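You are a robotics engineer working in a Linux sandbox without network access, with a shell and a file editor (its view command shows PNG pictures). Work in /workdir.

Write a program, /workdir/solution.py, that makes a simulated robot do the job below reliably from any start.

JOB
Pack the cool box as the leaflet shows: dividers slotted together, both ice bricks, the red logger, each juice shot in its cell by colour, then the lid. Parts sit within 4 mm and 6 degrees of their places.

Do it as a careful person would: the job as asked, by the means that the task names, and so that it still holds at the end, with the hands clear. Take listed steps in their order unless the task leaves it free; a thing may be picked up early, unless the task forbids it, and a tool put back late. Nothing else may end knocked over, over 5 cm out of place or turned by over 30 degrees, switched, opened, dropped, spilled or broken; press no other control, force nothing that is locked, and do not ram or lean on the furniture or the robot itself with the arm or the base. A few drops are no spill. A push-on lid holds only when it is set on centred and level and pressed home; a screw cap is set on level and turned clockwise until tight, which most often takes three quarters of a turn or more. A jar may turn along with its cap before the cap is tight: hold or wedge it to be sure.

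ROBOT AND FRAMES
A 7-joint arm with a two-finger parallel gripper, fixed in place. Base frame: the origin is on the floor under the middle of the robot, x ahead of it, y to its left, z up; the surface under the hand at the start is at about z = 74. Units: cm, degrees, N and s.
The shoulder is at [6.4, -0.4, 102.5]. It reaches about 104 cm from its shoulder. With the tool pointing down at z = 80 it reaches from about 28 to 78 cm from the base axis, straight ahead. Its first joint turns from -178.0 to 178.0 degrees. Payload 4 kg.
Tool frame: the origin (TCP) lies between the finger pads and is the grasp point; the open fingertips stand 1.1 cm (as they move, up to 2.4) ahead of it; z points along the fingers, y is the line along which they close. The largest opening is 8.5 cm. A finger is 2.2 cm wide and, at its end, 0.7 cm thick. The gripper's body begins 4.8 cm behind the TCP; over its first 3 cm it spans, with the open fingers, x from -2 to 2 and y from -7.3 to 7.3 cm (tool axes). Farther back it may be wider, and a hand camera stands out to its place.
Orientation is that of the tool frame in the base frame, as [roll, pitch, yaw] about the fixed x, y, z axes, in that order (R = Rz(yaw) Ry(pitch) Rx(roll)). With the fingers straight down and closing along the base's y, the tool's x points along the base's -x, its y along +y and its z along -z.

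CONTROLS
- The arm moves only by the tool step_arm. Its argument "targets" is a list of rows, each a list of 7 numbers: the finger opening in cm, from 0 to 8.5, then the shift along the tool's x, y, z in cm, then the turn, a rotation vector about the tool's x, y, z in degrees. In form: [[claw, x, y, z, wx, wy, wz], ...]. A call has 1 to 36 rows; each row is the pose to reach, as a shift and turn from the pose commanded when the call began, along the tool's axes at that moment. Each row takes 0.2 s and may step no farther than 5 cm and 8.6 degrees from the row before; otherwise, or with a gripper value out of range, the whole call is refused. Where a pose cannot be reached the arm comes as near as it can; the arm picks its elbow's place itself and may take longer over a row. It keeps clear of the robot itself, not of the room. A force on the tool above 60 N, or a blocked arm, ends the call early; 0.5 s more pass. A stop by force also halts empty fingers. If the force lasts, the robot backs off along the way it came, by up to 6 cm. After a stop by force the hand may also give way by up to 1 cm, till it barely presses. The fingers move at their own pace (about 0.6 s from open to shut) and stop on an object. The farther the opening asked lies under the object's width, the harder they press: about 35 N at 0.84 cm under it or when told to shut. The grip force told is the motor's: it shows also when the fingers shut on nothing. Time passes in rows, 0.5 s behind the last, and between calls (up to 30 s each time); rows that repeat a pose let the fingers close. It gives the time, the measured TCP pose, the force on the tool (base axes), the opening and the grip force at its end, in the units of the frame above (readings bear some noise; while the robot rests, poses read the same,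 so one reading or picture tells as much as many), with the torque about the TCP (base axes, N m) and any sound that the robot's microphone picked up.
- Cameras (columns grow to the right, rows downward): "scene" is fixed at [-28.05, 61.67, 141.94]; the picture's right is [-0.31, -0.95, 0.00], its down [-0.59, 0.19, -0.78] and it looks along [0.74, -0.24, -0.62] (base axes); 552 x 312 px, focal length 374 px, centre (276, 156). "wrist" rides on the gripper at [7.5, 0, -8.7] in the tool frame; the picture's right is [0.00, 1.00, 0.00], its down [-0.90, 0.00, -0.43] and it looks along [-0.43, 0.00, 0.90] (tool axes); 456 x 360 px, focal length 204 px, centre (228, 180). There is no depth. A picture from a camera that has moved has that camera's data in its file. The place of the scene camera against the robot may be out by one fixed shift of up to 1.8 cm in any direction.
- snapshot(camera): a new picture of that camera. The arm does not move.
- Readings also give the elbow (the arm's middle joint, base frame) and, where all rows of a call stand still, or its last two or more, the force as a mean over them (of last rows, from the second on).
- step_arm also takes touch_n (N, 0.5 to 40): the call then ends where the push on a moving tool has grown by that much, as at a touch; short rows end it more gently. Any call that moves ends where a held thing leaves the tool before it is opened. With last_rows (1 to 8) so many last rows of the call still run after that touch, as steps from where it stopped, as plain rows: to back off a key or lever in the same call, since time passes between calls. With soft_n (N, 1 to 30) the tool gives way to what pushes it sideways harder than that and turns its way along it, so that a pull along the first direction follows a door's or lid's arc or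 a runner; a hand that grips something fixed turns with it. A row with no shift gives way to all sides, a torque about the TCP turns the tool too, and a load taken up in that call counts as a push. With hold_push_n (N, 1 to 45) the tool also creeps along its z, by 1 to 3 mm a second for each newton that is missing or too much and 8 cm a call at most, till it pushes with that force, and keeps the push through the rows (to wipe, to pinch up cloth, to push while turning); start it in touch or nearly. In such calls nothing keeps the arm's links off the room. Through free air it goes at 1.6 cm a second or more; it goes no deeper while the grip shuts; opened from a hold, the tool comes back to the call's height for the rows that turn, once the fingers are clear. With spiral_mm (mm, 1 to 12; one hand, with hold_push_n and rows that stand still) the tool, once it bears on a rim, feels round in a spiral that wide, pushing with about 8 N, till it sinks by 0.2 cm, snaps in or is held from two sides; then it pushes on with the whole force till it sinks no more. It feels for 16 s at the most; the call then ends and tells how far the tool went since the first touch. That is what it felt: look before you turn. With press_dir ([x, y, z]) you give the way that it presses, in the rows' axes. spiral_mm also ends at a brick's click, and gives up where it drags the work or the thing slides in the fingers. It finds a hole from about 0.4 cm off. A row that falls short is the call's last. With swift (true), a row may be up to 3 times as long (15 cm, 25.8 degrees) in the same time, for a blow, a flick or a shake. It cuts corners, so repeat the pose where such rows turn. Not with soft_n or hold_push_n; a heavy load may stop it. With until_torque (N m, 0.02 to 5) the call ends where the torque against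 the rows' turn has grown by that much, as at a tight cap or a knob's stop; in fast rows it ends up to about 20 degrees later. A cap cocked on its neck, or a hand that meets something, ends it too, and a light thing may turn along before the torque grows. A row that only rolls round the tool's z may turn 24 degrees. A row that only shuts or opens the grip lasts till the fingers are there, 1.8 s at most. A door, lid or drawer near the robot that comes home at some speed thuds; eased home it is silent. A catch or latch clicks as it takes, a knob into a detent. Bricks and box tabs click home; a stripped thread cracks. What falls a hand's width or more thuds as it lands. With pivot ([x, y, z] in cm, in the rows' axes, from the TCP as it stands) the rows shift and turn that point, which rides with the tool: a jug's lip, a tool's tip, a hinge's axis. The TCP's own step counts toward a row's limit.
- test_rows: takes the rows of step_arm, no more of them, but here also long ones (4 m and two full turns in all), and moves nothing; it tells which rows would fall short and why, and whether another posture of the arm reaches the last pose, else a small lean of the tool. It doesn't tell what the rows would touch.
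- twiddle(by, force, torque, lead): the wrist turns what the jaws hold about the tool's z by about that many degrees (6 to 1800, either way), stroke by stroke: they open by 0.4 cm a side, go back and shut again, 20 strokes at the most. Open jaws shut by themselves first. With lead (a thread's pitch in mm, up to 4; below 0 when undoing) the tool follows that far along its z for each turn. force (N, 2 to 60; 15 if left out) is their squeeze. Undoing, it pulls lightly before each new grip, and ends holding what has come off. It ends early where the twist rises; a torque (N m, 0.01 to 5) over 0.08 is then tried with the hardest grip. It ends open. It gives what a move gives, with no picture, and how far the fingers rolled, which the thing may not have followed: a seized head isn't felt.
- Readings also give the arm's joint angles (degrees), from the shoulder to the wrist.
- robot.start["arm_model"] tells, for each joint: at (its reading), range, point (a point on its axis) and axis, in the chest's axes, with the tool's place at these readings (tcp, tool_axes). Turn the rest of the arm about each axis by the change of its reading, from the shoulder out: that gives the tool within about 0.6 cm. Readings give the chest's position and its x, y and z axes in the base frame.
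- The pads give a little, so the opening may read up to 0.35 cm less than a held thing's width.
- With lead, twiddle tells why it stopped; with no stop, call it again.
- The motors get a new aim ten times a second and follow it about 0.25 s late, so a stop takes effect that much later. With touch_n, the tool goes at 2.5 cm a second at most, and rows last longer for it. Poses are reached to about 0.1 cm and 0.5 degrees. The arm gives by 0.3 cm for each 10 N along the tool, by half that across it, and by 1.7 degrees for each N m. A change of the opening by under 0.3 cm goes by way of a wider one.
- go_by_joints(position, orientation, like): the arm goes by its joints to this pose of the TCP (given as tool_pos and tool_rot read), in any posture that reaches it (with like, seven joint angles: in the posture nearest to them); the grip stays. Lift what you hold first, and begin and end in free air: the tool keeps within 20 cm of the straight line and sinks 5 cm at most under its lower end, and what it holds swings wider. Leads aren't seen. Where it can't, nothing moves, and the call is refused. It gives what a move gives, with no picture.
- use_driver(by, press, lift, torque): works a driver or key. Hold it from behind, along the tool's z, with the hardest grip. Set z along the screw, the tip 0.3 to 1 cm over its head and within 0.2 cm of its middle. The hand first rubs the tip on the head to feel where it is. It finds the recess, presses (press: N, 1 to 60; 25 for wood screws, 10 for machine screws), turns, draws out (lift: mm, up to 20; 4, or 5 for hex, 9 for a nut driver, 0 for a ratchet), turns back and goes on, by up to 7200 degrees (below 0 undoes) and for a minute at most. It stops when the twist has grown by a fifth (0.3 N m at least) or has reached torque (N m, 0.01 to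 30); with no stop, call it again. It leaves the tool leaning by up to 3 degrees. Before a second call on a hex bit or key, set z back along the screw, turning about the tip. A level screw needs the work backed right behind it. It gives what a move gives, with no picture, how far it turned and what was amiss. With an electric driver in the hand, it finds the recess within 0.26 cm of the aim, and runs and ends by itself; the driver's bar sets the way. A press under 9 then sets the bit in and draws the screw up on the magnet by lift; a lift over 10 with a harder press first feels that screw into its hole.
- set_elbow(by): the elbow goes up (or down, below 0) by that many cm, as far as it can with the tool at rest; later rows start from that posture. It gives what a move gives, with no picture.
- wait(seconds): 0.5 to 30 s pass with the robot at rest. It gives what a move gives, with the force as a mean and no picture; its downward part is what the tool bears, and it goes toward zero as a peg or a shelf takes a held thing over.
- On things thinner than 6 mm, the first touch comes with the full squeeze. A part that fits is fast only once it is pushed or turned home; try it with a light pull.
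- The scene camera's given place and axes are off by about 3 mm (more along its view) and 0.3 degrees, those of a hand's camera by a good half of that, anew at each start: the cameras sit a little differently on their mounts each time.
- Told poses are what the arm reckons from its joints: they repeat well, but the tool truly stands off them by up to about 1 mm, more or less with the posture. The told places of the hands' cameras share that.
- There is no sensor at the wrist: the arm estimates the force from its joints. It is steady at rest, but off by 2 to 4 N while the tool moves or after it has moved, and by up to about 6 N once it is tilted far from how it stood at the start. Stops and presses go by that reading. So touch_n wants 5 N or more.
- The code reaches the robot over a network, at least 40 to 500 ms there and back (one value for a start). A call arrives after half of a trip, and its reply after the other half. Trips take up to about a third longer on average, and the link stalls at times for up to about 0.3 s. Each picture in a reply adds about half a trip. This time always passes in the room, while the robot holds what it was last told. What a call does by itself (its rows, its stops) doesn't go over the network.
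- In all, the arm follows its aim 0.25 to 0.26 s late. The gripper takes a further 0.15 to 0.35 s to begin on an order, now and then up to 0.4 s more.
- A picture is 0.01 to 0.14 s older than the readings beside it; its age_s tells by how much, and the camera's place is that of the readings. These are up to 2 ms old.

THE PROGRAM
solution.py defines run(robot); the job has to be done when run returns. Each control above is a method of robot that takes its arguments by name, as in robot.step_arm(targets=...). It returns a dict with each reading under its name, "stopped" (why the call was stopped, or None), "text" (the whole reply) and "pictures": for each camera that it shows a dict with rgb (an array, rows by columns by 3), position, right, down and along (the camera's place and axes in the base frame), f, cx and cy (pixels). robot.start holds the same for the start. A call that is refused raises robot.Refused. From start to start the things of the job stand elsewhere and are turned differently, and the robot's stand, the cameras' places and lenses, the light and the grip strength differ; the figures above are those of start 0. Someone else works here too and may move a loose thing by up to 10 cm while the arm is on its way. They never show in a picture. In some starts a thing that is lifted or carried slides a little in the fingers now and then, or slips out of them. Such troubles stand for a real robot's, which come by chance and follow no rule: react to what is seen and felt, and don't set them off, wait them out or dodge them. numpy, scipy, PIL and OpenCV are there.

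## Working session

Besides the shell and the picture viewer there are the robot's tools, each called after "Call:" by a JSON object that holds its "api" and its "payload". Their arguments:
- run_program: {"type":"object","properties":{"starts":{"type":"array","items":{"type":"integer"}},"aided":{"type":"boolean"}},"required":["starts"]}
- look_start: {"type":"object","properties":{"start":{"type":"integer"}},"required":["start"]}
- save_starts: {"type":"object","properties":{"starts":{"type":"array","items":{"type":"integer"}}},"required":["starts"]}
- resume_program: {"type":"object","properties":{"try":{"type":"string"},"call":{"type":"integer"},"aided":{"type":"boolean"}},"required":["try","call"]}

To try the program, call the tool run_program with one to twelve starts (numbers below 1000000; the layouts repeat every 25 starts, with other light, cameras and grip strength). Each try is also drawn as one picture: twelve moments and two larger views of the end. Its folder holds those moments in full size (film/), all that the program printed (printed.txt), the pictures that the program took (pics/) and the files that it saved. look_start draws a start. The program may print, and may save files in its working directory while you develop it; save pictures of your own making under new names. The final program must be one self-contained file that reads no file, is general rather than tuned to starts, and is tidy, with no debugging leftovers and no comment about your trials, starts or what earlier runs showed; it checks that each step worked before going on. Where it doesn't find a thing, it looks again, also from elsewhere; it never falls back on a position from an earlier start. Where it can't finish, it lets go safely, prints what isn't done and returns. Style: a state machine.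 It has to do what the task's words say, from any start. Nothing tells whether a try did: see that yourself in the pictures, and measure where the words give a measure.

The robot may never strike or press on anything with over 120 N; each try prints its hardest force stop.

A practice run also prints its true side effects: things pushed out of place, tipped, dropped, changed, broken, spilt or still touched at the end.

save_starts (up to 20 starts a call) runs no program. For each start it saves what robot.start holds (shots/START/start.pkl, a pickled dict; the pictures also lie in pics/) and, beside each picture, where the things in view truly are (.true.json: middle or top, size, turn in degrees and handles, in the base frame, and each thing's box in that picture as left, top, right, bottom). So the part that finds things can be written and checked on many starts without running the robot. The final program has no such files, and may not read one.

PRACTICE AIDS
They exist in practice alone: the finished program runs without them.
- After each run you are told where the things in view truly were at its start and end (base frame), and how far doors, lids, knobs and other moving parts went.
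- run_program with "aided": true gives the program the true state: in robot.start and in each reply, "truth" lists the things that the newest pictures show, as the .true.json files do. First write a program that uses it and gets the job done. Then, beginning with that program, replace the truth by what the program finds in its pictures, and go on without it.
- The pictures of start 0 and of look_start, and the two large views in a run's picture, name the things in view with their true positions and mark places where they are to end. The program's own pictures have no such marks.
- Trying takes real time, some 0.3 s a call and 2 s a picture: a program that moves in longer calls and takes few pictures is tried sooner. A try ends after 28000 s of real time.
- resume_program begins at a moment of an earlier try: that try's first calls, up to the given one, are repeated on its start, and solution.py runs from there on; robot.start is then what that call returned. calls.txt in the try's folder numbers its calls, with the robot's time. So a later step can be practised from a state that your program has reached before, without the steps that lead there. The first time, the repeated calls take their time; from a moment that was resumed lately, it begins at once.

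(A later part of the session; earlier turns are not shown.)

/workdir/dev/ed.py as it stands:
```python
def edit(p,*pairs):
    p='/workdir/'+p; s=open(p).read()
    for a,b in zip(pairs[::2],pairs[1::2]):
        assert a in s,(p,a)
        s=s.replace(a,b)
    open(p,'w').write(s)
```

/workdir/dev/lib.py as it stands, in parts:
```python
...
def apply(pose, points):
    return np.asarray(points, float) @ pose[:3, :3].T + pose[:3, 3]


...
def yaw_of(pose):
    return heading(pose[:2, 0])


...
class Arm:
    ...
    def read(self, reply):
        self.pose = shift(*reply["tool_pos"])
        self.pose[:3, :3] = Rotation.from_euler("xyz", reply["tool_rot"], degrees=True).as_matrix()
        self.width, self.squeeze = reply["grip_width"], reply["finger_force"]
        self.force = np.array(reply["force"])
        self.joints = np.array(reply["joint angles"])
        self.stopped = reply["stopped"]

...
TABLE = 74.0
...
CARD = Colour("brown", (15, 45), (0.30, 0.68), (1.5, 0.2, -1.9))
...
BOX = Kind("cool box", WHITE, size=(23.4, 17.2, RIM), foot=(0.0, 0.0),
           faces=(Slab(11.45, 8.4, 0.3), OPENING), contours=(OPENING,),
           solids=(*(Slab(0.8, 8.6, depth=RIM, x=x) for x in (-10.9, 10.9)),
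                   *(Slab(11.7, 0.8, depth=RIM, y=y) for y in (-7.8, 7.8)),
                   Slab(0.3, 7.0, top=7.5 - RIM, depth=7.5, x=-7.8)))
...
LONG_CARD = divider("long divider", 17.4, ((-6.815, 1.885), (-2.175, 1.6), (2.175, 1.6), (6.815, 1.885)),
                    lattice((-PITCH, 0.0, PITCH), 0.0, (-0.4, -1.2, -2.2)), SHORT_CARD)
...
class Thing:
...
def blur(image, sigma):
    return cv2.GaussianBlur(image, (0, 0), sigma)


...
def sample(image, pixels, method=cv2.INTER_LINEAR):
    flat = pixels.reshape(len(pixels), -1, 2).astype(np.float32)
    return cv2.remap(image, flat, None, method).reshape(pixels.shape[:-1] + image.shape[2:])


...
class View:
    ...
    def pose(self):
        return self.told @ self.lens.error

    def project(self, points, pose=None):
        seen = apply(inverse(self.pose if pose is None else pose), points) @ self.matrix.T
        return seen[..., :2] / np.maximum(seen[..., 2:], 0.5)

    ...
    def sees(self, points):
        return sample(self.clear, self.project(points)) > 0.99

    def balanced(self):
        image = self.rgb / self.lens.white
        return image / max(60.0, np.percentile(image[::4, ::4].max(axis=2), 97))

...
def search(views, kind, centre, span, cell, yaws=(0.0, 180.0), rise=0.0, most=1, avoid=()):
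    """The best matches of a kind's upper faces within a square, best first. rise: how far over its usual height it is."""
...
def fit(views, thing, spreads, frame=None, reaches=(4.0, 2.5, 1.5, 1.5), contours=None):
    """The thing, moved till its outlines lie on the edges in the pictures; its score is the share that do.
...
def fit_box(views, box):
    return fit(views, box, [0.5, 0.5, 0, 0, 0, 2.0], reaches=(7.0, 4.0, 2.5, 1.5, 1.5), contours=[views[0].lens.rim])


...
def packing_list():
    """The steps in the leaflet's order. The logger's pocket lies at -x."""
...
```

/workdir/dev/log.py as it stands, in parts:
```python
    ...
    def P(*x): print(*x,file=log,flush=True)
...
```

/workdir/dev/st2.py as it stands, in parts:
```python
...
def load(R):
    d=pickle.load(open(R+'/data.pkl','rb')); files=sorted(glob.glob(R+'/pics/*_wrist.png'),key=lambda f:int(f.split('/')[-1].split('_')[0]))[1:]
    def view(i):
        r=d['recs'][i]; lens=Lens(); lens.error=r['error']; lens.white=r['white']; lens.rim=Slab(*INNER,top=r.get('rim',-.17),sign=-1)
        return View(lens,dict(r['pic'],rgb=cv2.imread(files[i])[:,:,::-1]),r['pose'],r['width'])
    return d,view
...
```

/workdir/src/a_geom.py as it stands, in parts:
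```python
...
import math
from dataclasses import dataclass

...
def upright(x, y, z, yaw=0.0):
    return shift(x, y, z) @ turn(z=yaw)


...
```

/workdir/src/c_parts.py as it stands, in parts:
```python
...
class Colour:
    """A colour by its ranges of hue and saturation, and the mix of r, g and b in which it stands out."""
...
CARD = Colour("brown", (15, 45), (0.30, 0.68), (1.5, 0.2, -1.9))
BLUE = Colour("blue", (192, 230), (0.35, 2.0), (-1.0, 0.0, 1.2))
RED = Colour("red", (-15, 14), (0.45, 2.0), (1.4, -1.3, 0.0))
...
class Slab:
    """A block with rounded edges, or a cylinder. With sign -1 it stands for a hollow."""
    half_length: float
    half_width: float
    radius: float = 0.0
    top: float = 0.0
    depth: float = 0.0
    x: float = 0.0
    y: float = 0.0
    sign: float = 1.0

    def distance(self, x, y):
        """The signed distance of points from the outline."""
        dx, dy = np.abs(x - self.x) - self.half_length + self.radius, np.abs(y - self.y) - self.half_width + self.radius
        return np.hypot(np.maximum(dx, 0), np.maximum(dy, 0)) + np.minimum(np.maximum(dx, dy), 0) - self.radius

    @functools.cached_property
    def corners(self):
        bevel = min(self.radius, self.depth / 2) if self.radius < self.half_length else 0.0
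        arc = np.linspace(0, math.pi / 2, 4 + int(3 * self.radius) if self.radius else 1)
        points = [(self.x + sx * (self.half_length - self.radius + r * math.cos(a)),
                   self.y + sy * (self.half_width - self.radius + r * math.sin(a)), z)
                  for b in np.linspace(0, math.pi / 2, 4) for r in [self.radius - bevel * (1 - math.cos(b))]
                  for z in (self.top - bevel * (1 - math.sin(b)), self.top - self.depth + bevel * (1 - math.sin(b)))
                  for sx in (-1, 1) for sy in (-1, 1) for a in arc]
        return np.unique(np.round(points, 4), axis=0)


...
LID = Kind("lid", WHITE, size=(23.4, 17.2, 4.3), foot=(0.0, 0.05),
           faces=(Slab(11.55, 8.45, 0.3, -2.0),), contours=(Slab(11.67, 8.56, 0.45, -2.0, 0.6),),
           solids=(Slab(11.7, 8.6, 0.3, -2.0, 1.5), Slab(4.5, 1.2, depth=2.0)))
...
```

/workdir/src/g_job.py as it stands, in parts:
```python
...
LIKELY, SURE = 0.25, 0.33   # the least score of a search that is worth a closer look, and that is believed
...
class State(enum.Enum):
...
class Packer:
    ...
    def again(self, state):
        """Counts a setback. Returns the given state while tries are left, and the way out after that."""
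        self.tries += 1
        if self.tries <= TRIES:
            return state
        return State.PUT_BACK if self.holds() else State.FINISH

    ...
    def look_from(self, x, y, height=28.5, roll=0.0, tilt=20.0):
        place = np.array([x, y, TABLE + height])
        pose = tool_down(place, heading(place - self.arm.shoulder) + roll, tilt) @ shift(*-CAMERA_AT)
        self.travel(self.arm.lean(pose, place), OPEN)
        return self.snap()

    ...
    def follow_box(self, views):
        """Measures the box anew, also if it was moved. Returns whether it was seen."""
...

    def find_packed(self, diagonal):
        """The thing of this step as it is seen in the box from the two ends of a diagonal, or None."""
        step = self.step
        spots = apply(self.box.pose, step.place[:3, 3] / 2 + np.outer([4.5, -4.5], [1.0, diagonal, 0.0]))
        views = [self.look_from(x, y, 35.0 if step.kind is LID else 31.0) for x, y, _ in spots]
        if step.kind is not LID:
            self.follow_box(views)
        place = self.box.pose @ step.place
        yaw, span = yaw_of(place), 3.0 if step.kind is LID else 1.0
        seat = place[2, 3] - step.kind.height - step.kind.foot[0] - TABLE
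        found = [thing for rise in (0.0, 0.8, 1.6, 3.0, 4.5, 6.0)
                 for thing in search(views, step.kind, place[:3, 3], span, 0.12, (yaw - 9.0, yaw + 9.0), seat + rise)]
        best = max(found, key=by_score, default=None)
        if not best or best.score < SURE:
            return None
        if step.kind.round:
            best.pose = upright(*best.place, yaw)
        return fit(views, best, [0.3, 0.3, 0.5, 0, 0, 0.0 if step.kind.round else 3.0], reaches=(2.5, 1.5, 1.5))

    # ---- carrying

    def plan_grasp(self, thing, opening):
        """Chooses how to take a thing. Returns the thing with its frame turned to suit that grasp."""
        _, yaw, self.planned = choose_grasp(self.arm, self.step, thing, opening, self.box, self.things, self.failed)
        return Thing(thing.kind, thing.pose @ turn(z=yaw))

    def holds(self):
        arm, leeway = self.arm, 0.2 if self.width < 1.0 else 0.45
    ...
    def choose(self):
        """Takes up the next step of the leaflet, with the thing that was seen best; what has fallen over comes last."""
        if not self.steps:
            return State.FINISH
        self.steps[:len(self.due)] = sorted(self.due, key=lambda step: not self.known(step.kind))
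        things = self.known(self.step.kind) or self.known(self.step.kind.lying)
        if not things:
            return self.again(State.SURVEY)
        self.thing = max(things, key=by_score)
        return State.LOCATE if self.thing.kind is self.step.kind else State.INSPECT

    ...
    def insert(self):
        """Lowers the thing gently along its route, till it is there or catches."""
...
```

Call:
{"api": "run_program", "payload": {"starts": [471,472,473,474,475,476,477,478,479,480,481,482], "aided": true}}

```text
start 471: the program ran to its end; ended at 741 s after 383 calls; force stops 0; side effects: none; picture: runs/056_start471/film.png
truly, at the start (base frame, cm): white cool box middle [58.4, 4.2, 79.7], turned -10.0 degrees; white foam lid middle [67.8, 31.3, 76.1], turned -82.0 degrees; long card divider middle [46.6, 27.8, 77.9], turned -91.0 degrees; short card divider middle [43.1, 33.6, 77.9], turned -91.0 degrees; short card divider middle [42.9, 22.2, 77.9], turned -91.0 degrees; short card divider middle [39.5, 33.7, 77.9], turned -91.0 degrees; red temperature logger middle [40.2, 23.0, 78.9], turned 75.0 degrees; blue ice brick middle [59.8, -20.2, 78.8], turned -90.0 degrees; blue ice brick middle [65.8, -20.2, 78.8], turned -90.0 degrees; orange juice shot middle [52.4, -17.4, 78.6], turned -90.0 degrees; green juice shot middle [40.0, -0.3, 78.2], turned -160.0 degrees; green juice shot middle [52.4, -23.0, 78.6], turned -16.0 degrees; orange juice shot middle [40.3, -33.7, 78.2], turned -17.0 degrees; purple juice shot middle [45.2, -17.4, 78.6], turned 58.0 degrees; orange juice shot middle [46.1, -25.1, 78.6], turned -40.0 degrees; orange juice shot middle [53.0, -10.5, 78.6], turned -102.0 degrees
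truly, at the end (base frame, cm): white cool box middle [58.9, 4.2, 79.7], turned -10.0 degrees; white foam lid middle [58.8, 4.1, 86.8], turned 170.0 degrees; grey cold tray middle [55.0, -20.2, 74.8], turned -90.0 degrees; black divider rack middle [43.0, 27.9, 75.1], turned -91.0 degrees
The cool box is packed and shut.
notes final n14 pos(0.19, 0, 13) ang(0.03, 2, 3) press0.06>0.04 | t 740.4 calls 383 fmax 22

start 472: the program ran to its end; ended at 713 s after 398 calls; force stops 0; side effects: none; picture: runs/056_start472/film.png
truly, at the start (base frame, cm): white cool box middle [40.8, 48.5, 79.7], turned -131.0 degrees; white foam lid middle [30.8, 74.6, 76.1], turned -148.0 degrees; long card divider middle [12.9, 62.4, 77.9], turned -44.0 degrees; short card divider middle [6.3, 63.8, 77.9], turned -44.0 degrees; short card divider middle [14.5, 55.9, 77.9], turned -44.0 degrees; short card divider middle [3.8, 61.2, 77.9], turned -44.0 degrees; red temperature logger middle [21.8, 49.7, 78.1], turned -50.0 degrees; blue ice brick middle [60.1, 31.5, 78.8], turned -45.0 degrees; blue ice brick middle [64.3, 35.8, 78.8], turned -45.0 degrees; orange juice shot middle [52.9, 28.3, 78.6], turned -45.0 degrees; green juice shot middle [42.3, 26.6, 78.6], turned 71.0 degrees; green juice shot middle [56.9, 24.3, 78.6], turned 29.0 degrees; orange juice shot middle [63.8, 11.6, 78.2], turned -114.0 degrees; purple juice shot middle [46.5, 13.9, 78.2], turned 145.0 degrees; orange juice shot middle [51.8, 19.2, 78.6], turned 140.0 degrees; orange juice shot middle [48.2, 32.5, 78.6], turned 46.0 degrees
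truly, at the end (base frame, cm): white cool box middle [40.8, 48.4, 79.7], turned -131.0 degrees; white foam lid middle [40.8, 48.3, 86.8], turned -131.0 degrees; black divider rack middle [10.4, 59.8, 75.1], turned -44.0 degrees; grey cold tray middle [56.7, 28.1, 74.8], turned -45.0 degrees; cool box leaflet middle [66.4, 77.7, 87.3], turned -49.0 degrees
The cool box is packed and shut.
notes 10:moved2 13:moved2 final n14 pos(0.26, 0, 8) ang(0.13, 1, 1) 15:PICK>LOCATE@366 15:moved5 press0.03>-0.01 | t 713.4 calls 398 fmax 25

start 473: the program ran to its end; ended at 781 s after 394 calls; force stops 0; side effects: none; picture: runs/056_start473/film.png
truly, at the start (base frame, cm): white cool box middle [46.2, 44.1, 79.7], turned 51.0 degrees; white foam lid middle [31.0, 67.3, 76.1], turned 88.0 degrees; long card divider middle [13.8, 55.8, 77.9], turned -49.0 degrees; short card divider middle [7.4, 57.8, 77.9], turned -49.0 degrees; short card divider middle [14.8, 49.2, 77.9], turned -49.0 degrees; short card divider middle [4.7, 55.5, 77.9], turned -49.0 degrees; red temperature logger middle [23.8, 42.5, 78.1], turned -50.0 degrees; blue ice brick middle [60.1, 24.5, 78.8], turned -45.0 degrees; blue ice brick middle [64.3, 28.7, 78.8], turned -45.0 degrees; orange juice shot middle [52.9, 21.2, 78.6], turned -45.0 degrees; green juice shot middle [40.9, 12.1, 78.2], turned 44.0 degrees; green juice shot middle [56.9, 17.3, 78.6], turned 29.0 degrees; orange juice shot middle [60.3, 5.0, 78.2], turned -127.0 degrees; purple juice shot middle [47.8, 16.1, 78.6], turned 103.0 degrees; orange juice shot middle [45.4, 7.4, 78.2], turned 129.0 degrees; orange juice shot middle [48.9, 25.2, 78.6], turned 177.0 degrees
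truly, at the end (base frame, cm): white cool box middle [46.4, 44.4, 79.7], turned 51.0 degrees; white foam lid middle [46.4, 44.4, 86.8], turned 51.0 degrees; grey cold tray middle [56.7, 21.1, 74.8], turned -45.0 degrees
The cool box is packed and shut.
notes 3:CHOOSE>SURVEY@88 14:moved2 final n14 pos(0.23, 0, 6) ang(0.12, 1, 2) press0.36>0.00 | t 780.8 calls 394 fmax 23

start 474: the program ran to its end; ended at 755 s after 390 calls; force stops 0; side effects: none; picture: runs/056_start474/film.png
truly, at the start (base frame, cm): white cool box middle [46.2, 43.4, 79.7], turned 44.0 degrees; white foam lid middle [32.4, 66.5, 76.1], turned 121.0 degrees; long card divider middle [16.2, 53.2, 77.9], turned -65.0 degrees; short card divider middle [10.6, 56.8, 77.9], turned -65.0 degrees; short card divider middle [15.4, 46.5, 77.9], turned -65.0 degrees; short card divider middle [7.3, 55.3, 77.9], turned -65.0 degrees; red temperature logger middle [33.0, 34.4, 78.1], turned 172.0 degrees; blue ice brick middle [60.1, 24.5, 78.8], turned -45.0 degrees; blue ice brick middle [64.3, 28.7, 78.8], turned -45.0 degrees; orange juice shot middle [52.9, 21.2, 78.6], turned -45.0 degrees; green juice shot middle [32.7, 22.7, 78.2], turned -14.0 degrees; green juice shot middle [56.9, 17.3, 78.6], turned 29.0 degrees; orange juice shot middle [67.4, 6.4, 78.2], turned -128.0 degrees; purple juice shot middle [46.6, 14.6, 78.6], turned -142.0 degrees; orange juice shot middle [46.5, 6.4, 78.2], turned -143.0 degrees; orange juice shot middle [48.9, 25.2, 78.6], turned 177.0 degrees
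truly, at the end (base frame, cm): white cool box middle [46.4, 43.5, 79.7], turned 43.0 degrees; white foam lid middle [46.4, 43.5, 86.8], turned 44.0 degrees; grey cold tray middle [56.7, 21.1, 74.8], turned -45.0 degrees
The cool box is packed and shut.
notes 3:CHOOSE>SURVEY@85 10:moved2 final n14 pos(0.2, 0, 13) ang(0.05, 1, 0) press0.11>0.04 | t 754.6 calls 390 fmax 23

start 475: the program ran to its end; ended at 672 s after 302 calls; force stops 0; side effects: none; picture: runs/056_start475/film.png
truly, at the start (base frame, cm): white cool box middle [47.2, 42.0, 79.7], turned -114.0 degrees; white foam lid middle [40.3, 75.5, 76.1], turned -53.0 degrees; long card divider middle [24.7, 59.9, 77.9], turned -38.0 degrees; short card divider middle [18.0, 60.7, 77.9], turned -38.0 degrees; short card divider middle [27.0, 53.6, 77.9], turned -38.0 degrees; short card divider middle [15.8, 57.8, 77.9], turned -38.0 degrees; red temperature logger middle [27.8, 47.4, 78.9], turned 32.0 degrees; blue ice brick middle [70.7, 28.0, 78.8], turned -45.0 degrees; blue ice brick middle [75.0, 32.2, 78.8], turned -45.0 degrees; orange juice shot middle [63.5, 24.7, 78.6], turned -45.0 degrees; green juice shot middle [54.4, 23.6, 78.6], turned -8.0 degrees; green juice shot middle [67.5, 20.8, 78.6], turned 29.0 degrees; orange juice shot middle [66.3, 11.7, 78.6], turned 66.0 degrees; purple juice shot middle [58.4, 19.7, 78.6], turned 103.0 degrees; orange juice shot middle [62.4, 15.7, 78.6], turned 140.0 degrees; orange juice shot middle [59.5, 28.7, 78.6], turned 177.0 degrees
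truly, at the end (base frame, cm): white cool box middle [47.4, 42.4, 79.7], turned -114.0 degrees; white foam lid middle [40.3, 75.5, 76.1], turned -53.0 degrees; long card divider middle [46.9, 41.3, 78.7], turned -114.0 degrees; short card divider middle [17.8, 60.9, 77.9], turned -39.0 degrees; short card divider middle [27.0, 53.6, 77.9], turned -38.0 degrees; short card divider middle [15.8, 57.8, 77.9], turned -38.0 degrees; red temperature logger middle [27.8, 47.4, 78.9], turned 32.0 degrees; blue ice brick middle [70.7, 28.0, 78.8], turned -45.0 degrees; blue ice brick middle [75.0, 32.2, 78.8], turned -45.0 degrees; orange juice shot middle [63.5, 24.7, 78.6], turned -45.0 degrees; green juice shot middle [54.4, 23.6, 78.6], turned -8.0 degrees; green juice shot middle [67.5, 20.8, 78.6], turned 29.0 degrees; orange juice shot middle [66.3, 11.7, 78.6], turned 66.0 degrees; purple juice shot middle [58.4, 19.7, 78.6], turned 103.0 degrees; orange juice shot middle [62.4, 15.7, 78.6], turned 140.0 degrees; orange juice shot middle [59.5, 28.7, 78.6], turned 177.0 degrees
Not done: long divider, short divider, short divider, short divider, ice brick, ice brick, logger, purple juice shot, orange juice shot, orange juice shot, purple juice shot, orange juice shot, green juice shot, green juice shot, orange juice shot, lid
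notes 0:CHECK>SURVEY@45 0:CHOOSE>SURVEY@57 0:CHOOSE>SURVEY@71 0:CHOOSE>SURVEY@83 0:CHOOSE>SURVEY@97 0:CHOOSE>SURVEY@109 0:CHOOSE>SURVEY@124 0:LOCATE>INSPECT@138 0:INSPECT>AIM@150 0:catch5.9 0:catch5.8 0:catch5.8 0:catch5.8 0:catch5.9 0:catch5.9 0:catch7.0 0:catch6.0 0:catch6.9 0:catch5.9 0:WITHDRAW>PUT_BACK@281 0:PUT_BACK>SURVEY@286 X300:out of reach | t 671.9 calls 302 fmax 15

start 476: the program ran to its end; ended at 736 s after 380 calls; force stops 0; side effects: none; picture: runs/056_start476/film.png
truly, at the start (base frame, cm): white cool box middle [38.8, 47.9, 79.7], turned -128.0 degrees; white foam lid middle [31.3, 80.3, 76.1], turned 36.0 degrees; long card divider middle [17.8, 67.1, 77.9], turned -39.0 degrees; short card divider middle [11.2, 68.0, 77.9], turned -39.0 degrees; short card divider middle [20.0, 60.7, 77.9], turned -39.0 degrees; short card divider middle [8.9, 65.2, 77.9], turned -39.0 degrees; red temperature logger middle [16.4, 58.6, 78.9], turned 75.0 degrees; blue ice brick middle [63.6, 35.1, 78.8], turned -45.0 degrees; blue ice brick middle [67.9, 39.3, 78.8], turned -45.0 degrees; orange juice shot middle [56.4, 31.8, 78.6], turned -45.0 degrees; green juice shot middle [45.8, 30.4, 78.6], turned 32.0 degrees; green juice shot middle [60.4, 27.9, 78.6], turned 29.0 degrees; orange juice shot middle [59.3, 18.8, 78.6], turned 66.0 degrees; purple juice shot middle [46.8, 20.8, 78.2], turned 83.0 degrees; orange juice shot middle [55.3, 22.8, 78.6], turned 140.0 degrees; orange juice shot middle [52.5, 35.8, 78.6], turned 177.0 degrees
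truly, at the end (base frame, cm): white cool box middle [38.8, 47.9, 79.7], turned -128.0 degrees; white foam lid middle [38.9, 47.9, 86.8], turned 52.0 degrees; black divider rack middle [15.6, 64.4, 75.1], turned -39.0 degrees; grey cold tray middle [60.2, 31.7, 74.8], turned -45.0 degrees
The cool box is packed and shut.
notes final n14 pos(0.12, 1, 5) ang(0.08, 1, 1) press0.21>0.16 | t 736.0 calls 380 fmax 23

start 477: the program ran to its end; ended at 812 s after 403 calls; force stops 0; side effects: none; picture: runs/056_start477/film.png
truly, at the start (base frame, cm): white cool box middle [51.4, 51.3, 79.7], turned 48.0 degrees; white foam lid middle [39.2, 77.0, 76.1], turned 85.0 degrees; long card divider middle [24.8, 65.8, 77.9], turned -45.0 degrees; short card divider middle [18.2, 67.3, 77.9], turned -45.0 degrees; short card divider middle [26.3, 59.3, 77.9], turned -45.0 degrees; short card divider middle [15.7, 64.8, 77.9], turned -45.0 degrees; red temperature logger middle [29.1, 51.6, 78.1], turned -136.0 degrees; blue ice brick middle [70.7, 35.1, 78.8], turned -45.0 degrees; blue ice brick middle [75.0, 39.3, 78.8], turned -45.0 degrees; orange juice shot middle [63.5, 31.8, 78.6], turned -45.0 degrees; green juice shot middle [44.0, 32.4, 78.2], turned -84.0 degrees; green juice shot middle [67.5, 27.9, 78.6], turned 29.0 degrees; orange juice shot middle [56.3, 18.5, 78.2], turned 72.0 degrees; purple juice shot middle [58.4, 26.7, 78.6], turned 103.0 degrees; orange juice shot middle [62.4, 22.8, 78.6], turned 140.0 degrees; orange juice shot middle [59.5, 35.8, 78.6], turned 177.0 degrees
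truly, at the end (base frame, cm): white cool box middle [51.5, 51.4, 79.7], turned 48.0 degrees; white foam lid middle [51.5, 51.4, 86.8], turned 48.0 degrees; grey cold tray middle [67.3, 31.7, 74.8], turned -45.0 degrees
The cool box is packed and shut.
notes 0:CARRY>LOCATE@27 (now 0.3 off, tilt 6) 2:CARRY>LOCATE@84 (now 0.3 off, tilt 0) 10:moved2 final n14 pos(0.14, 0, 12) ang(0.05, 1, 1) press0.11>-0.02 | t 811.6 calls 403 fmax 21

start 478: the program ran to its end; ended at 935 s after 451 calls; force stops 0; side effects: none; picture: runs/056_start478/film.png
truly, at the start (base frame, cm): white cool box middle [51.0, 49.6, 79.7], turned 40.0 degrees; white foam lid middle [38.4, 77.7, 76.1], turned -169.0 degrees; long card divider middle [21.2, 63.9, 77.9], turned -45.0 degrees; short card divider middle [14.6, 65.3, 77.9], turned -45.0 degrees; short card divider middle [22.7, 57.3, 77.9], turned -45.0 degrees; short card divider middle [12.1, 62.7, 77.9], turned -45.0 degrees; red temperature logger middle [29.8, 47.5, 78.1], turned 147.0 degrees; blue ice brick middle [67.2, 31.5, 78.8], turned -45.0 degrees; blue ice brick middle [71.4, 35.8, 78.8], turned -45.0 degrees; orange juice shot middle [60.0, 28.3, 78.6], turned -45.0 degrees; green juice shot middle [47.9, 19.7, 78.2], turned -70.0 degrees; green juice shot middle [63.9, 24.3, 78.6], turned 29.0 degrees; orange juice shot middle [65.2, 9.1, 78.2], turned -41.0 degrees; purple juice shot middle [54.9, 23.2, 78.6], turned 103.0 degrees; orange juice shot middle [58.8, 19.2, 78.6], turned 140.0 degrees; orange juice shot middle [56.0, 32.2, 78.6], turned 177.0 degrees
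truly, at the end (base frame, cm): white cool box middle [51.3, 49.7, 79.7], turned 40.0 degrees; white foam lid middle [51.3, 49.7, 86.8], turned -140.0 degrees; grey cold tray middle [63.8, 28.1, 74.8], turned -45.0 degrees
The cool box is packed and shut.
notes 6:slid1.2/2 10:CARRY>LOCATE@252 10:moved2 (now 40.9 off, tilt 0) 10:AIM>INSPECT@257 10:INSPECT>CHOOSE@269 10:CHOOSE>SURVEY@358 10:moved2 10:AIM>INSPECT@373 10:INSPECT>TAKE_UP@385 10:SET_UP>INSPECT@396 10:INSPECT>AIM@404 final n14 pos(0.23, 0, 7) ang(0.06, 1, 6) press0.12>0.03 | t 934.7 calls 451 fmax 22

start 479: the program ran to its end; ended at 721 s after 394 calls; force stops 0; side effects: none; picture: runs/056_start479/film.png
truly, at the start (base frame, cm): white cool box middle [47.5, 49.1, 79.7], turned 144.0 degrees; white foam lid middle [29.9, 70.3, 76.1], turned -51.0 degrees; long card divider middle [17.7, 58.8, 77.9], turned -45.0 degrees; short card divider middle [11.2, 60.2, 77.9], turned -45.0 degrees; short card divider middle [19.2, 52.2, 77.9], turned -45.0 degrees; short card divider middle [8.6, 57.7, 77.9], turned -45.0 degrees; red temperature logger middle [27.6, 44.3, 78.1], turned -58.0 degrees; blue ice brick middle [63.6, 28.0, 78.8], turned -45.0 degrees; blue ice brick middle [67.9, 32.2, 78.8], turned -45.0 degrees; orange juice shot middle [56.4, 24.7, 78.6], turned -45.0 degrees; green juice shot middle [47.4, 23.6, 78.6], turned -8.0 degrees; green juice shot middle [59.5, 19.8, 78.6], turned -122.0 degrees; orange juice shot middle [54.4, 6.5, 78.2], turned -69.0 degrees; purple juice shot middle [39.6, 26.7, 78.2], turned -100.0 degrees; orange juice shot middle [55.3, 15.7, 78.6], turned 140.0 degrees; orange juice shot middle [52.5, 28.7, 78.6], turned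 177.0 degrees
truly, at the end (base frame, cm): white cool box middle [47.5, 49.2, 79.7], turned 144.0 degrees; white foam lid middle [47.4, 49.2, 86.8], turned 144.0 degrees; cool box leaflet middle [71.7, 71.2, 87.3], turned -37.0 degrees; grey cold tray middle [60.2, 24.6, 74.8], turned -45.0 degrees
The cool box is packed and shut.
notes 3:CHOOSE>SURVEY@87 13:moved2 final n14 pos(0.14, 0, 11) ang(0.06, 0, 0) press0.02>-0.04 | t 721.1 calls 394 fmax 25

start 480: the program ran to its end; ended at 743 s after 408 calls; force stops 0; side effects: none; picture: runs/056_start480/film.png
truly, at the start (base frame, cm): white cool box middle [48.8, 43.1, 79.7], turned -129.0 degrees; white foam lid middle [39.5, 69.7, 76.1], turned 50.0 degrees; long card divider middle [24.8, 58.8, 77.9], turned -45.0 degrees; short card divider middle [18.2, 60.2, 77.9], turned -45.0 degrees; short card divider middle [26.3, 52.2, 77.9], turned -45.0 degrees; short card divider middle [15.7, 57.7, 77.9], turned -45.0 degrees; red temperature logger middle [34.1, 46.7, 78.1], turned -102.0 degrees; blue ice brick middle [70.7, 28.0, 78.8], turned -45.0 degrees; blue ice brick middle [75.0, 32.2, 78.8], turned -45.0 degrees; orange juice shot middle [63.5, 24.7, 78.6], turned -45.0 degrees; green juice shot middle [54.4, 23.6, 78.6], turned -8.0 degrees; green juice shot middle [67.5, 20.8, 78.6], turned 29.0 degrees; orange juice shot middle [75.3, 6.2, 78.2], turned -61.0 degrees; purple juice shot middle [58.4, 19.7, 78.6], turned 103.0 degrees; orange juice shot middle [54.9, 12.7, 78.2], turned 98.0 degrees; orange juice shot middle [59.5, 28.7, 78.6], turned 177.0 degrees
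truly, at the end (base frame, cm): white cool box middle [49.2, 43.1, 79.7], turned -129.0 degrees; white foam lid middle [49.1, 43.1, 86.8], turned 51.0 degrees; black divider rack middle [22.3, 56.2, 75.1], turned -45.0 degrees; grey cold tray middle [67.3, 24.6, 74.8], turned -45.0 degrees
The cool box is packed and shut.
notes 4:CARRY>LOCATE@121 (now 0.1 off, tilt 0) final n14 pos(0.2, 0, 14) ang(0.02, 1, 1) 15:PICK>LOCATE@376 15:moved5 press0.26>-0.04 | t 743.2 calls 408 fmax 24

start 481: the program ran to its end; ended at 759 s after 393 calls; force stops 0; side effects: none; picture: runs/056_start481/film.png
truly, at the start (base frame, cm): white cool box middle [50.4, 42.2, 79.7], turned 42.0 degrees; white foam lid middle [37.2, 69.9, 76.1], turned 79.0 degrees; long card divider middle [20.7, 54.3, 77.9], turned -52.0 degrees; short card divider middle [14.4, 56.6, 77.9], turned -52.0 degrees; short card divider middle [21.4, 47.6, 77.9], turned -52.0 degrees; short card divider middle [11.5, 54.4, 77.9], turned -52.0 degrees; red temperature logger middle [28.0, 34.3, 78.1], turned -15.0 degrees; blue ice brick middle [67.2, 24.5, 78.8], turned -45.0 degrees; blue ice brick middle [71.4, 28.7, 78.8], turned -45.0 degrees; orange juice shot middle [60.0, 21.2, 78.6], turned -45.0 degrees; green juice shot middle [52.0, 20.2, 78.6], turned -120.0 degrees; green juice shot middle [63.9, 17.3, 78.6], turned 29.0 degrees; orange juice shot middle [75.0, 1.7, 78.2], turned -147.0 degrees; purple juice shot middle [48.2, 12.7, 78.2], turned -163.0 degrees; orange juice shot middle [55.3, 5.2, 78.2], turned 87.0 degrees; orange juice shot middle [56.0, 25.2, 78.6], turned 177.0 degrees
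truly, at the end (base frame, cm): white cool box middle [50.6, 42.4, 79.7], turned 42.0 degrees; white foam lid middle [50.6, 42.4, 86.8], turned 42.0 degrees; grey cold tray middle [63.8, 21.1, 74.8], turned -45.0 degrees
The cool box is packed and shut.
notes 3:CHOOSE>SURVEY@86 final n14 pos(0.22, 0, 5) ang(0.07, 1, 3) press0.10>0.06 | t 759.4 calls 393 fmax 23

start 482: the program ran to its end; ended at 833 s after 384 calls; force stops 0; side effects: none; picture: runs/056_start482/film.png
truly, at the start (base frame, cm): white cool box middle [50.4, 42.0, 79.7], turned 51.0 degrees; white foam lid middle [34.1, 65.0, 76.1], turned 147.0 degrees; long card divider middle [21.1, 56.3, 77.9], turned -40.0 degrees; short card divider middle [14.4, 57.2, 77.9], turned -40.0 degrees; short card divider middle [23.2, 49.9, 77.9], turned -40.0 degrees; short card divider middle [12.1, 54.5, 77.9], turned -40.0 degrees; red temperature logger middle [34.4, 34.4, 78.1], turned -174.0 degrees; blue ice brick middle [66.1, 24.2, 78.8], turned -46.0 degrees; blue ice brick middle [70.4, 28.3, 78.8], turned -46.0 degrees; orange juice shot middle [58.9, 21.0, 78.6], turned -46.0 degrees; green juice shot middle [49.8, 20.0, 78.6], turned -9.0 degrees; green juice shot middle [64.4, 14.0, 78.6], turned -52.0 degrees; orange juice shot middle [77.8, 3.3, 78.2], turned -37.0 degrees; purple juice shot middle [53.7, 16.0, 78.6], turned 102.0 degrees; orange juice shot middle [57.6, 12.0, 78.6], turned 139.0 degrees; orange juice shot middle [55.0, 25.0, 78.6], turned 176.0 degrees
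truly, at the end (base frame, cm): white cool box middle [50.5, 42.3, 79.7], turned 51.0 degrees; white foam lid middle [50.4, 42.2, 86.8], turned 51.0 degrees; grey cold tray middle [62.7, 20.8, 74.8], turned -46.0 degrees
The cool box is packed and shut.
notes 13:moved2 final n14 pos(0.18, 0, 13) ang(0.06, 1, 2) press0.08>0.04 | t 832.6 calls 384 fmax 23
```

```bash
cd /workdir; awk '/^LOCATE 0/{f=1} f{print} /^SURVEY 0.*call 45/{exit}' runs/056_start475/log.txt | cut -c1-150; head -16 runs/056_start475/log.txt | cut -c1-150; cat dev/sh.py | head -20; python3 dev/sh.py 056_start475 check 2 1.3 4
```

```text
LOCATE 0 long divider call 18 t 36.5
      search short div 0.79[18.28 60.57] 0.73[26.92 53.69] 0.62[16.04 57.85] 0.61[21.32 62.65] 0.49[29.32 56.25]
      search long divi 0.69[24.68 59.93]
AIM 0 long divider call 20 t 60.5
      fit long divi 0.54 d[-0.02 -0.    0.  ][ 0.    0.   -0.81] err[-0.05  0.    0.  ] yaw-0.6 tilt0.0/0
      fit long divi 0.67 d[-0. -0. -0.][0.   0.   0.02] err[-0.05  0.    0.  ] yaw-0.6 tilt0.0/0
PICK 0 long divider call 24 t 68.8
    width 0.29 tilt 10 roll 74 lean 0.1
CARRY 0 long divider call 27 t 75.0
ALIGN 0 long divider call 28 t 80.6
      fit long divi 0.93 d[ 0.05 -0.02 -0.15][ 0.03 -0.    0.05] err[ 0.02  0.   -0.18] yaw0.3 tilt0.3/0
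      fit cool box 0.99 d[-0.05 -0.01  0.  ][-0.   -0.   -0.04] err[ 0.01 -0.01 -0.  ] yaw0.2 tilt0.0/0
    slide [0.02 0.03 0.03] -0.3
    held err[ 0.02  0.   -0.18] yaw0.3 tilt0.3/0 w 0.29
INSERT 0 long divider call 29 t 80.6
    left -0.07 [1.8 1.3 0.6] lean 0.1
RELEASE 0 long divider call 34 t 91.6
CHECK 0 long divider call 36 t 94.4
      fit cool box 1.00 d[ 0.13 -0.01 -0.  ][ 0.   -0.    0.06] err[ 0.04 -0.06 -0.  ] yaw0.3 tilt0.0/0
      search short div 0.12[46.85 41.18]
      search long divi 0.23[46.49 40.7 ]
      search short div 0.08[47.45 41.06] 0.07[45.77 40.34]
      search long divi 0.09[46.85 40.34]
      search short div 0.12[47.33 40.82] 0.10[46.01 40.7 ]
      search long divi 0.14[47.09 40.46]
      search short div 0.11[47.21 39.74] 0.09[45.89 40.94]
      search long divi 0.13[47.21 40.1 ]
      search short div 0.20[47.57 39.74]
      search long divi 0.13[45.77 41.66]
      search short div
      search long divi
      fit cool box 0.98 d[-0.01 -0.01 -0.  ][ 0.   -0.    0.01] err[ 0.03 -0.06 -0.  ] yaw0.3 tilt0.0/0
      search short div 0.14[46.73 41.07]
      search long divi 0.26[46.49 40.71]
      search short div 0.07[46.85 40.11] 0.06[46.49 41.55]
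      search long divi 0.09[46.25 40.71]
      search short div 0.12[46.25 41.31] 0.11[47.09 40.35]
      search long divi 0.14[47.21 40.83]
      search short div 0.10[47.33 39.99] 0.09[46.01 41.31]
      search long divi 0.10[45.77 40.71]
      search short div 0.23[45.77 41.67]
      search long divi
      search short div
      search long divi
    seen 0 [ -8.77 -27.82  -0.8 ] 75.2
    placed err[0.05 0.1  0.  ] yaw-0.0 tilt0.0/0
SURVEY 0 long divider call 45 t 105.2
SURVEY 0 long divider call 0 t None
      search cool box 0.83[47.12 41.58]
      fit cool box 0.59 d[ 0.36  0.08 -0.  ][-0.    0.    0.07] err[-0.06 -0.02 -0.  ] yaw0.4 tilt0.0/0
      fit cool box 1.00 d[-0.    0.01 -0.  ][-0.    0.   -0.11] err[-0.06 -0.   -0.  ] yaw0.2 tilt0.0/0
      search short div 0.56[18.18 60.2 ] 0.51[26.93 53.2 ] 0.46[15.93 57.45] 0.33[20.93 62.45] 0.32[28.68 56.2 ]
      search long divi 0.43[24.68 59.45]
      search short div 0.56[18.18 60.2 ] 0.51[26.93 53.2 ] 0.46[15.93 57.45]
      search ice brick 0.70[74.68 31.95] 0.69[70.43 27.7 ]
      search logger 0.85[27.68 47.45]
      search purple ju 0.85[58.43 19.7 ] 0.83[66.68  3.7 ]
      search orange ju 0.85[63.43 24.7 ] 0.83[59.43 28.7 ] 0.83[66.18 11.7 ] 0.83[62.43 15.7 ]
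      search green jui 0.85[67.43 20.7 ] 0.84[54.43 23.45]
      search lid 0.76[40.18 74.95]
CHOOSE 0 long divider call 18 t 36.5
LOCATE 0 long divider call 18 t 36.5
      search short div 0.79[18.28 60.57] 0.73[26.92 53.69] 0.62[16.04 57.85] 0.61[21.32 62.65] 0.49[29.32 56.25]
import sys,pickle,cv2,numpy as np,re,glob
# sh.py run regex cols scale [max] [skip]   (matches "call:step:state")
R=glob.glob(f'/workdir/runs/{sys.argv[1]}*')[0]; d=pickle.load(open(R+'/data.pkl','rb')); cols=int(sys.argv[3]); sc=float(sys.argv[4]); ims=[]
for i,r in enumerate(d['recs']):
    n=f"{r.get('call',i)}:{r.get('step','')}:{r['name']}"
    if re.search(sys.argv[2],n):
        im=r['pic']['rgb'][:,:,::-1] if 'rgb' in r['pic'] else cv2.imread(sorted(glob.glob(R+'/pics/*_wrist.png'),key=lambda f:int(f.split('/')[-1].split('_')[0]))[i+1])
        im=cv2.resize(im,None,fx=sc,fy=sc,interpolation=cv2.INTER_CUBIC if sc>1 else cv2.INTER_AREA).copy(); cv2.putText(im,n,(5,15),0,.5,(0,255,255),1); ims.append(im)
k=int(sys.argv[6]) if len(sys.argv)>6 else 0
ims=ims[k:k+(int(sys.argv[5]) if len(sys.argv)>5 else 16)]
while len(ims)%cols: ims.append(ims[0]*0)
cv2.imwrite('/workdir/view/a.png',np.vstack([np.hstack(ims[i:i+cols]) for i in range(0,len(ims),cols)]))
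```

View /workdir/view/a.png

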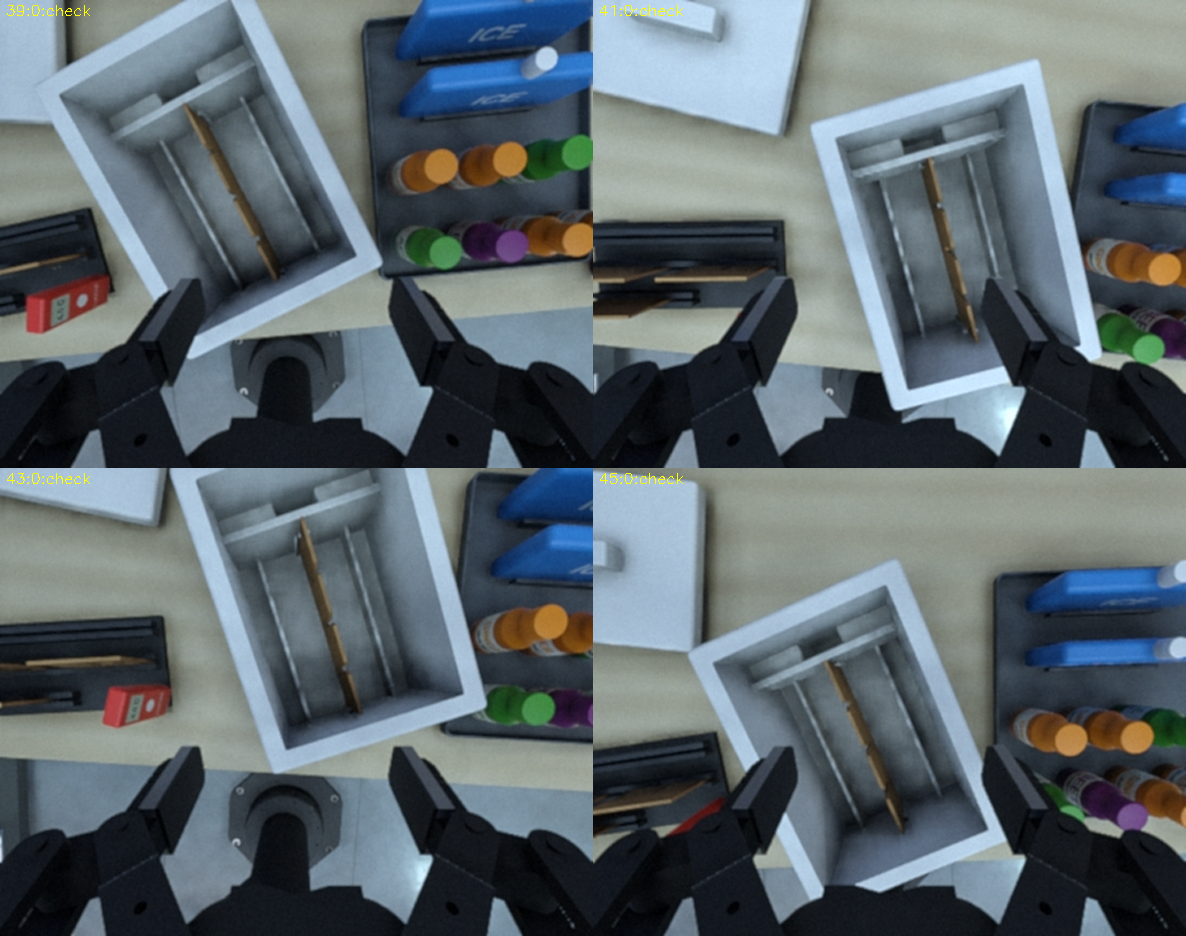

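```bash
cd /workdir/dev; cat > w10.py <<'E'
from st2 import *
import collections
S=collections.defaultdict(list)
for f in sorted(glob.glob('/workdir/runs/04[1469]*/log.txt')+glob.glob('/workdir/runs/05[246]*/log.txt')):
    blocks=re.split(r'\n(?=[A-Z_]+ \d+ )',open(f).read()); done=set()
    for b in blocks:
        m=re.match(r'(CHECK|LOCATE) (\d+) (.*) call',b)
        if m and (m[1],m[2]) not in done:
            done.add((m[1],m[2])); sc=[float(x) for x in re.findall(r'search '+m[3][:9]+r' (\d\.\d+)',b)]
            S[m[1],m[3] if 'divider' not in m[3] else m[3]+m[2]].append((max(sc,default=0),f.split('start')[1][:3]))
for k in sorted(S): v=sorted(S[k]); print(k,len(v),'median',v[len(v)//2][0],*[f'{a}@{b}' for a,b in v[:5]])
# colours of the long card in the box
steps=packing_list()
for R in sorted(glob.glob('/workdir/runs/05[246]*')):
    d,view=load(R); I=[i for i,r in enumerate(d['recs']) if r['name']=='check' and r['step']==0][:2]; H=[]
    for i in I:
        v=view(i); P=d['recs'][i]['box']@steps[0].place
        pts=apply(P,[[(x,0,-.15) for x in (-7.5,-6.8,-6,-3,-2.2,-1.5,1.5,2.2,3,6,6.8,7.5)]])
        hsv=cv2.cvtColor(blur(v.balanced(),.7),cv2.COLOR_RGB2HSV); H.append(sample(hsv,v.project(pts))[0][v.sees(pts)[0]])
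    print(R[-3:],np.median(np.concatenate(H),0),end=' ')
E
python3 w10.py
```

```text
('CHECK', 'green juice shot') 164 median 0.88 0.85@404 0.86@400 0.86@400 0.86@404 0.86@414
('CHECK', 'ice brick') 164 median 0.74 0.63@479 0.64@404 0.64@429 0.64@450 0.65@400
('CHECK', 'lid') 80 median 0.77 0.71@472 0.72@408 0.72@416 0.72@464 0.73@410
('CHECK', 'logger') 82 median 0.86 0.73@417 0.73@442 0.76@467 0.82@400 0.84@406
('CHECK', 'long divider0') 84 median 0.47 0.26@475 0.33@406 0.33@472 0.34@404 0.34@456
('CHECK', 'orange juice shot') 328 median 0.86 0.74@442 0.75@467 0.76@417 0.77@404 0.78@418
('CHECK', 'purple juice shot') 164 median 0.86 0.64@404 0.64@454 0.65@429 0.67@425 0.67@450
('CHECK', 'short divider1') 83 median 0.6 0.45@472 0.46@420 0.48@482 0.49@404 0.49@457
('CHECK', 'short divider2') 82 median 0.68 0.56@432 0.56@474 0.57@437 0.57@456 0.58@404
('CHECK', 'short divider3') 82 median 0.68 0.57@404 0.57@447 0.58@456 0.58@461 0.59@400
('LOCATE', 'green juice shot') 164 median 0.85 0.59@433 0.81@451 0.81@472 0.82@413 0.82@413
('LOCATE', 'ice brick') 164 median 0.88 0.85@421 0.86@414 0.86@414 0.86@424 0.86@425
('LOCATE', 'lid') 82 median 0.83 0.74@464 0.76@414 0.76@439 0.77@437 0.77@482
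('LOCATE', 'logger') 82 median 0.9 0.87@420 0.87@456 0.88@418 0.88@437 0.88@461
('LOCATE', 'long divider0') 84 median 0.76 0.68@410 0.68@435 0.68@435 0.69@453 0.69@475
('LOCATE', 'orange juice shot') 328 median 0.86 0.58@452 0.7@452 0.79@464 0.81@421 0.81@452
('LOCATE', 'purple juice shot') 164 median 0.86 0.83@423 0.83@452 0.83@459 0.84@403 0.84@421
('LOCATE', 'short divider1') 83 median 0.78 0.7@403 0.73@411 0.73@418 0.73@432 0.73@436
('LOCATE', 'short divider2') 83 median 0.75 0.67@437 0.71@404 0.71@426 0.71@431 0.71@457
('LOCATE', 'short divider3') 82 median 0.72 0.68@465 0.69@407 0.69@410 0.69@432 0.69@439
447 [29.08  0.42  0.63] 448 [30.91  0.4   0.66] 449 [30.52  0.42  0.67] 450 [29.92  0.41  0.62] 451 [30.47  0.41  0.66] 452 [29.14  0.44  0.6 ] 453 [30.85  0.35  0.68] 454 [30.2   0.45  0.63] 455 [30.38  0.4   0.67] 456 [30.27  0.36  0.62] 457 [30.79  0.42  0.67] 458 [30.25  0.4   0.66] 459 [30.63  0.4   0.62] 460 [29.49  0.42  0.65] 461 [29.75  0.4   0.62] 462 [30.37  0.43  0.67] 463 [29.57  0.45  0.6 ] 464 [29.4   0.44  0.59] 465 [31.63  0.4   0.7 ] 466 [29.84  0.41  0.61] 467 [30.29  0.4   0.66] 468 [31.01  0.41  0.65] 469 [30.93  0.42  0.65] 470 [30.74  0.47  0.69] 471 [29.52  0.43  0.65] 472 [30.08  0.35  0.66] 473 [30.61  0.42  0.66] 474 [30.61  0.43  0.67] 475 [29.04  0.32  0.58] 476 [30.97  0.4   0.68] 477 [30.77  0.41  0.65] 478 [31.02  0.39  0.67] 479 [30.05  0.42  0.67] 480 [30.24  0.41  0.64] 481 [30.54  0.41  0.67] 482 [30.52  0.38  0.63] 
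```

```bash
cd /workdir/dev; cat > w11.py <<'E'
from st2 import *
import dataclasses as D
steps=packing_list(); st=steps[0]
PALE=D.replace(CARD,saturation=(0.18,0.68)); K2=D.replace(LONG_CARD,colour=PALE,double=None); K1=D.replace(LONG_CARD,double=None)
rows=[]
for R in sorted(glob.glob('/workdir/runs/04[1469]*')+glob.glob('/workdir/runs/05[246]*')):
    d,view=load(R); I=[i for i,r in enumerate(d['recs']) if r['name']=='check' and r['step']==0][:2]
    J=[i for i,r in enumerate(d['recs']) if r['name']=='survey' and r['call']<=18][-2:]
    if len(I)<2: continue
    vs=[view(i) for i in I]; box=fit_box(vs,Thing(BOX,d['recs'][I[0]]['box'])); P=box.pose@st.place; yaw=yaw_of(P); seat=P[2,3]-6.2-.8-TABLE
    es=[view(i) for i in J]
    for e in es: e.lens=vs[0].lens
    def sc(vs,K,rise): 
        f=search(vs,K,P[:3,3],1.0,.12,(yaw-9,yaw+9),seat+rise); return f[0].score if f else 0
    row=[sc(vs,K1,0),max(sc(vs,K1,r) for r in (.8,1.6,3)),sc(vs,K2,0),max(sc(vs,K2,r) for r in (.8,1.6,3)),sc(es,K2,0)]
    t=search(vs,K2,P[:3,3],1.0,.12,(yaw-9,yaw+9),seat)[0]
    row+=[fit(vs,Thing(LONG_CARD,t.pose),[.3,.3,.5,0,0,3],reaches=(2.5,1.5,1.5)).score,fit(vs,Thing(LONG_CARD,t.pose),[.3,.3,.5,0,0,3],reaches=(2.5,1.5,1.5),contours=LONG_CARD.solids).score,fit(es,Thing(LONG_CARD,t.pose),[.3,.3,.5,0,0,3],reaches=(2.5,1.5,1.5),contours=LONG_CARD.solids).score]
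    rows.append(row)
    if row[0]<.35: print(R[-3:],np.array(row))
a=np.array(rows); print('now, now-high, pale, pale-high, pale-empty, fit tops, fit sheet, sheet-empty'); print(a.min(0),np.median(a,0),a.max(0),sep='\n')
E
python3 w11.py
```

```text
404 [0.34 0.18 0.34 0.18 0.   0.46 0.91 0.01]
406 [0.33 0.16 0.37 0.18 0.   0.53 0.86 0.  ]
432 [0.35 0.17 0.36 0.18 0.   0.47 0.91 0.04]
456 [0.33 0.15 0.39 0.16 0.   0.52 0.88 0.  ]
472 [0.31 0.15 0.37 0.16 0.   0.5  0.86 0.  ]
475 [0.23 0.14 0.34 0.15 0.   0.48 0.86 0.01]
now, now-high, pale, pale-high, pale-empty, fit tops, fit sheet, sheet-empty
[0.23 0.14 0.34 0.15 0.   0.46 0.78 0.  ]
[0.47 0.18 0.47 0.18 0.   0.6  0.9  0.  ]
[0.63 0.2  0.63 0.24 0.   0.95 0.95 0.06]
```

```bash
cd /workdir; python3 - <<'E'
import sys; sys.path.insert(0,'dev')
from ed import edit
edit('src/a_geom.py','from dataclasses import dataclass','from dataclasses import dataclass, replace')
edit('src/c_parts.py','''BLUE = Colour(''','''PALE_CARD = replace(CARD, saturation=(0.18, 0.68))
BLUE = Colour(''','''    @functools.cached_property
    def lying(self):
''','''    @functools.cached_property
    def packed(self):
        """The kind as which it is searched for in the box, where a divider's thin edge pales against the floor."""
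        return replace(self, colour=PALE_CARD, double=None) if self.card else self

    @functools.cached_property
    def lying(self):
''')
s=open('src/g_job.py').read()
a=s.index('    def find_packed('); b=s.index('    # ---- carrying')
s=s[:a]+'''    def find_packed(self, diagonal):
        """The thing of this step as it is seen in the box from the two ends of a diagonal, or None."""
        step, kind = self.step, self.step.kind
        aside = (4.5, 5.5, 6.5, 3.5)[self.tries % 4]
        spots = apply(self.box.pose, step.place[:3, 3] / 2 + np.outer([aside, -aside], [1.0, diagonal, 0.0]))
        views = [self.look_from(x, y, 35.0 if kind is LID else 31.0) for x, y, _ in spots]
        if kind is not LID:
            self.follow_box(views)
        place = self.box.pose @ step.place
        yaw, span = yaw_of(place), 3.0 if kind is LID else 1.0
        seat = place[2, 3] - kind.height - kind.foot[0] - TABLE
        found = [thing for rise in (0.0, 0.8, 1.6, 3.0, 4.5, 6.0)
                 for thing in search(views, kind.packed, place[:3, 3], span, 0.12, (yaw - 9.0, yaw + 9.0), seat + rise)]
        best = max(found, key=by_score, default=None)
        if not best or best.score < (LIKELY if kind.card else SURE):
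            return None
        thing = Thing(kind, upright(*best.place, yaw) if kind.round else best.pose)
        return fit(views, thing, [0.3, 0.3, 0.5, 0, 0, 0.0 if kind.round else 3.0], reaches=(2.5, 1.5, 1.5))

'''+s[b:]
open('src/g_job.py','w').write(s)
edit('src/g_job.py','''        if not things:
            return self.again(State.SURVEY)
''','''        if not things:
            return self.again(State.CHECK if self.tries % 3 == 1 else State.SURVEY)
''')
E
sed -n '/def survey/,/def locate/p' src/g_job.py | tail -14; dev/smoke.sh log.py; awk 'length>122{print FILENAME":"FNR": "$0}' src/*.py
```

```text
        return State.CHOOSE

    def choose(self):
        """Takes up the next step of the leaflet, with the thing that was seen best; what has fallen over comes last."""
        if not self.steps:
            return State.FINISH
        self.steps[:len(self.due)] = sorted(self.due, key=lambda step: not self.known(step.kind))
        things = self.known(self.step.kind) or self.known(self.step.kind.lying)
        if not things:
            return self.again(State.CHECK if self.tries % 3 == 1 else State.SURVEY)
        self.thing = max(things, key=by_score)
        return State.LOCATE if self.thing.kind is self.step.kind else State.INSPECT

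    def locate(self):
16 steps
```

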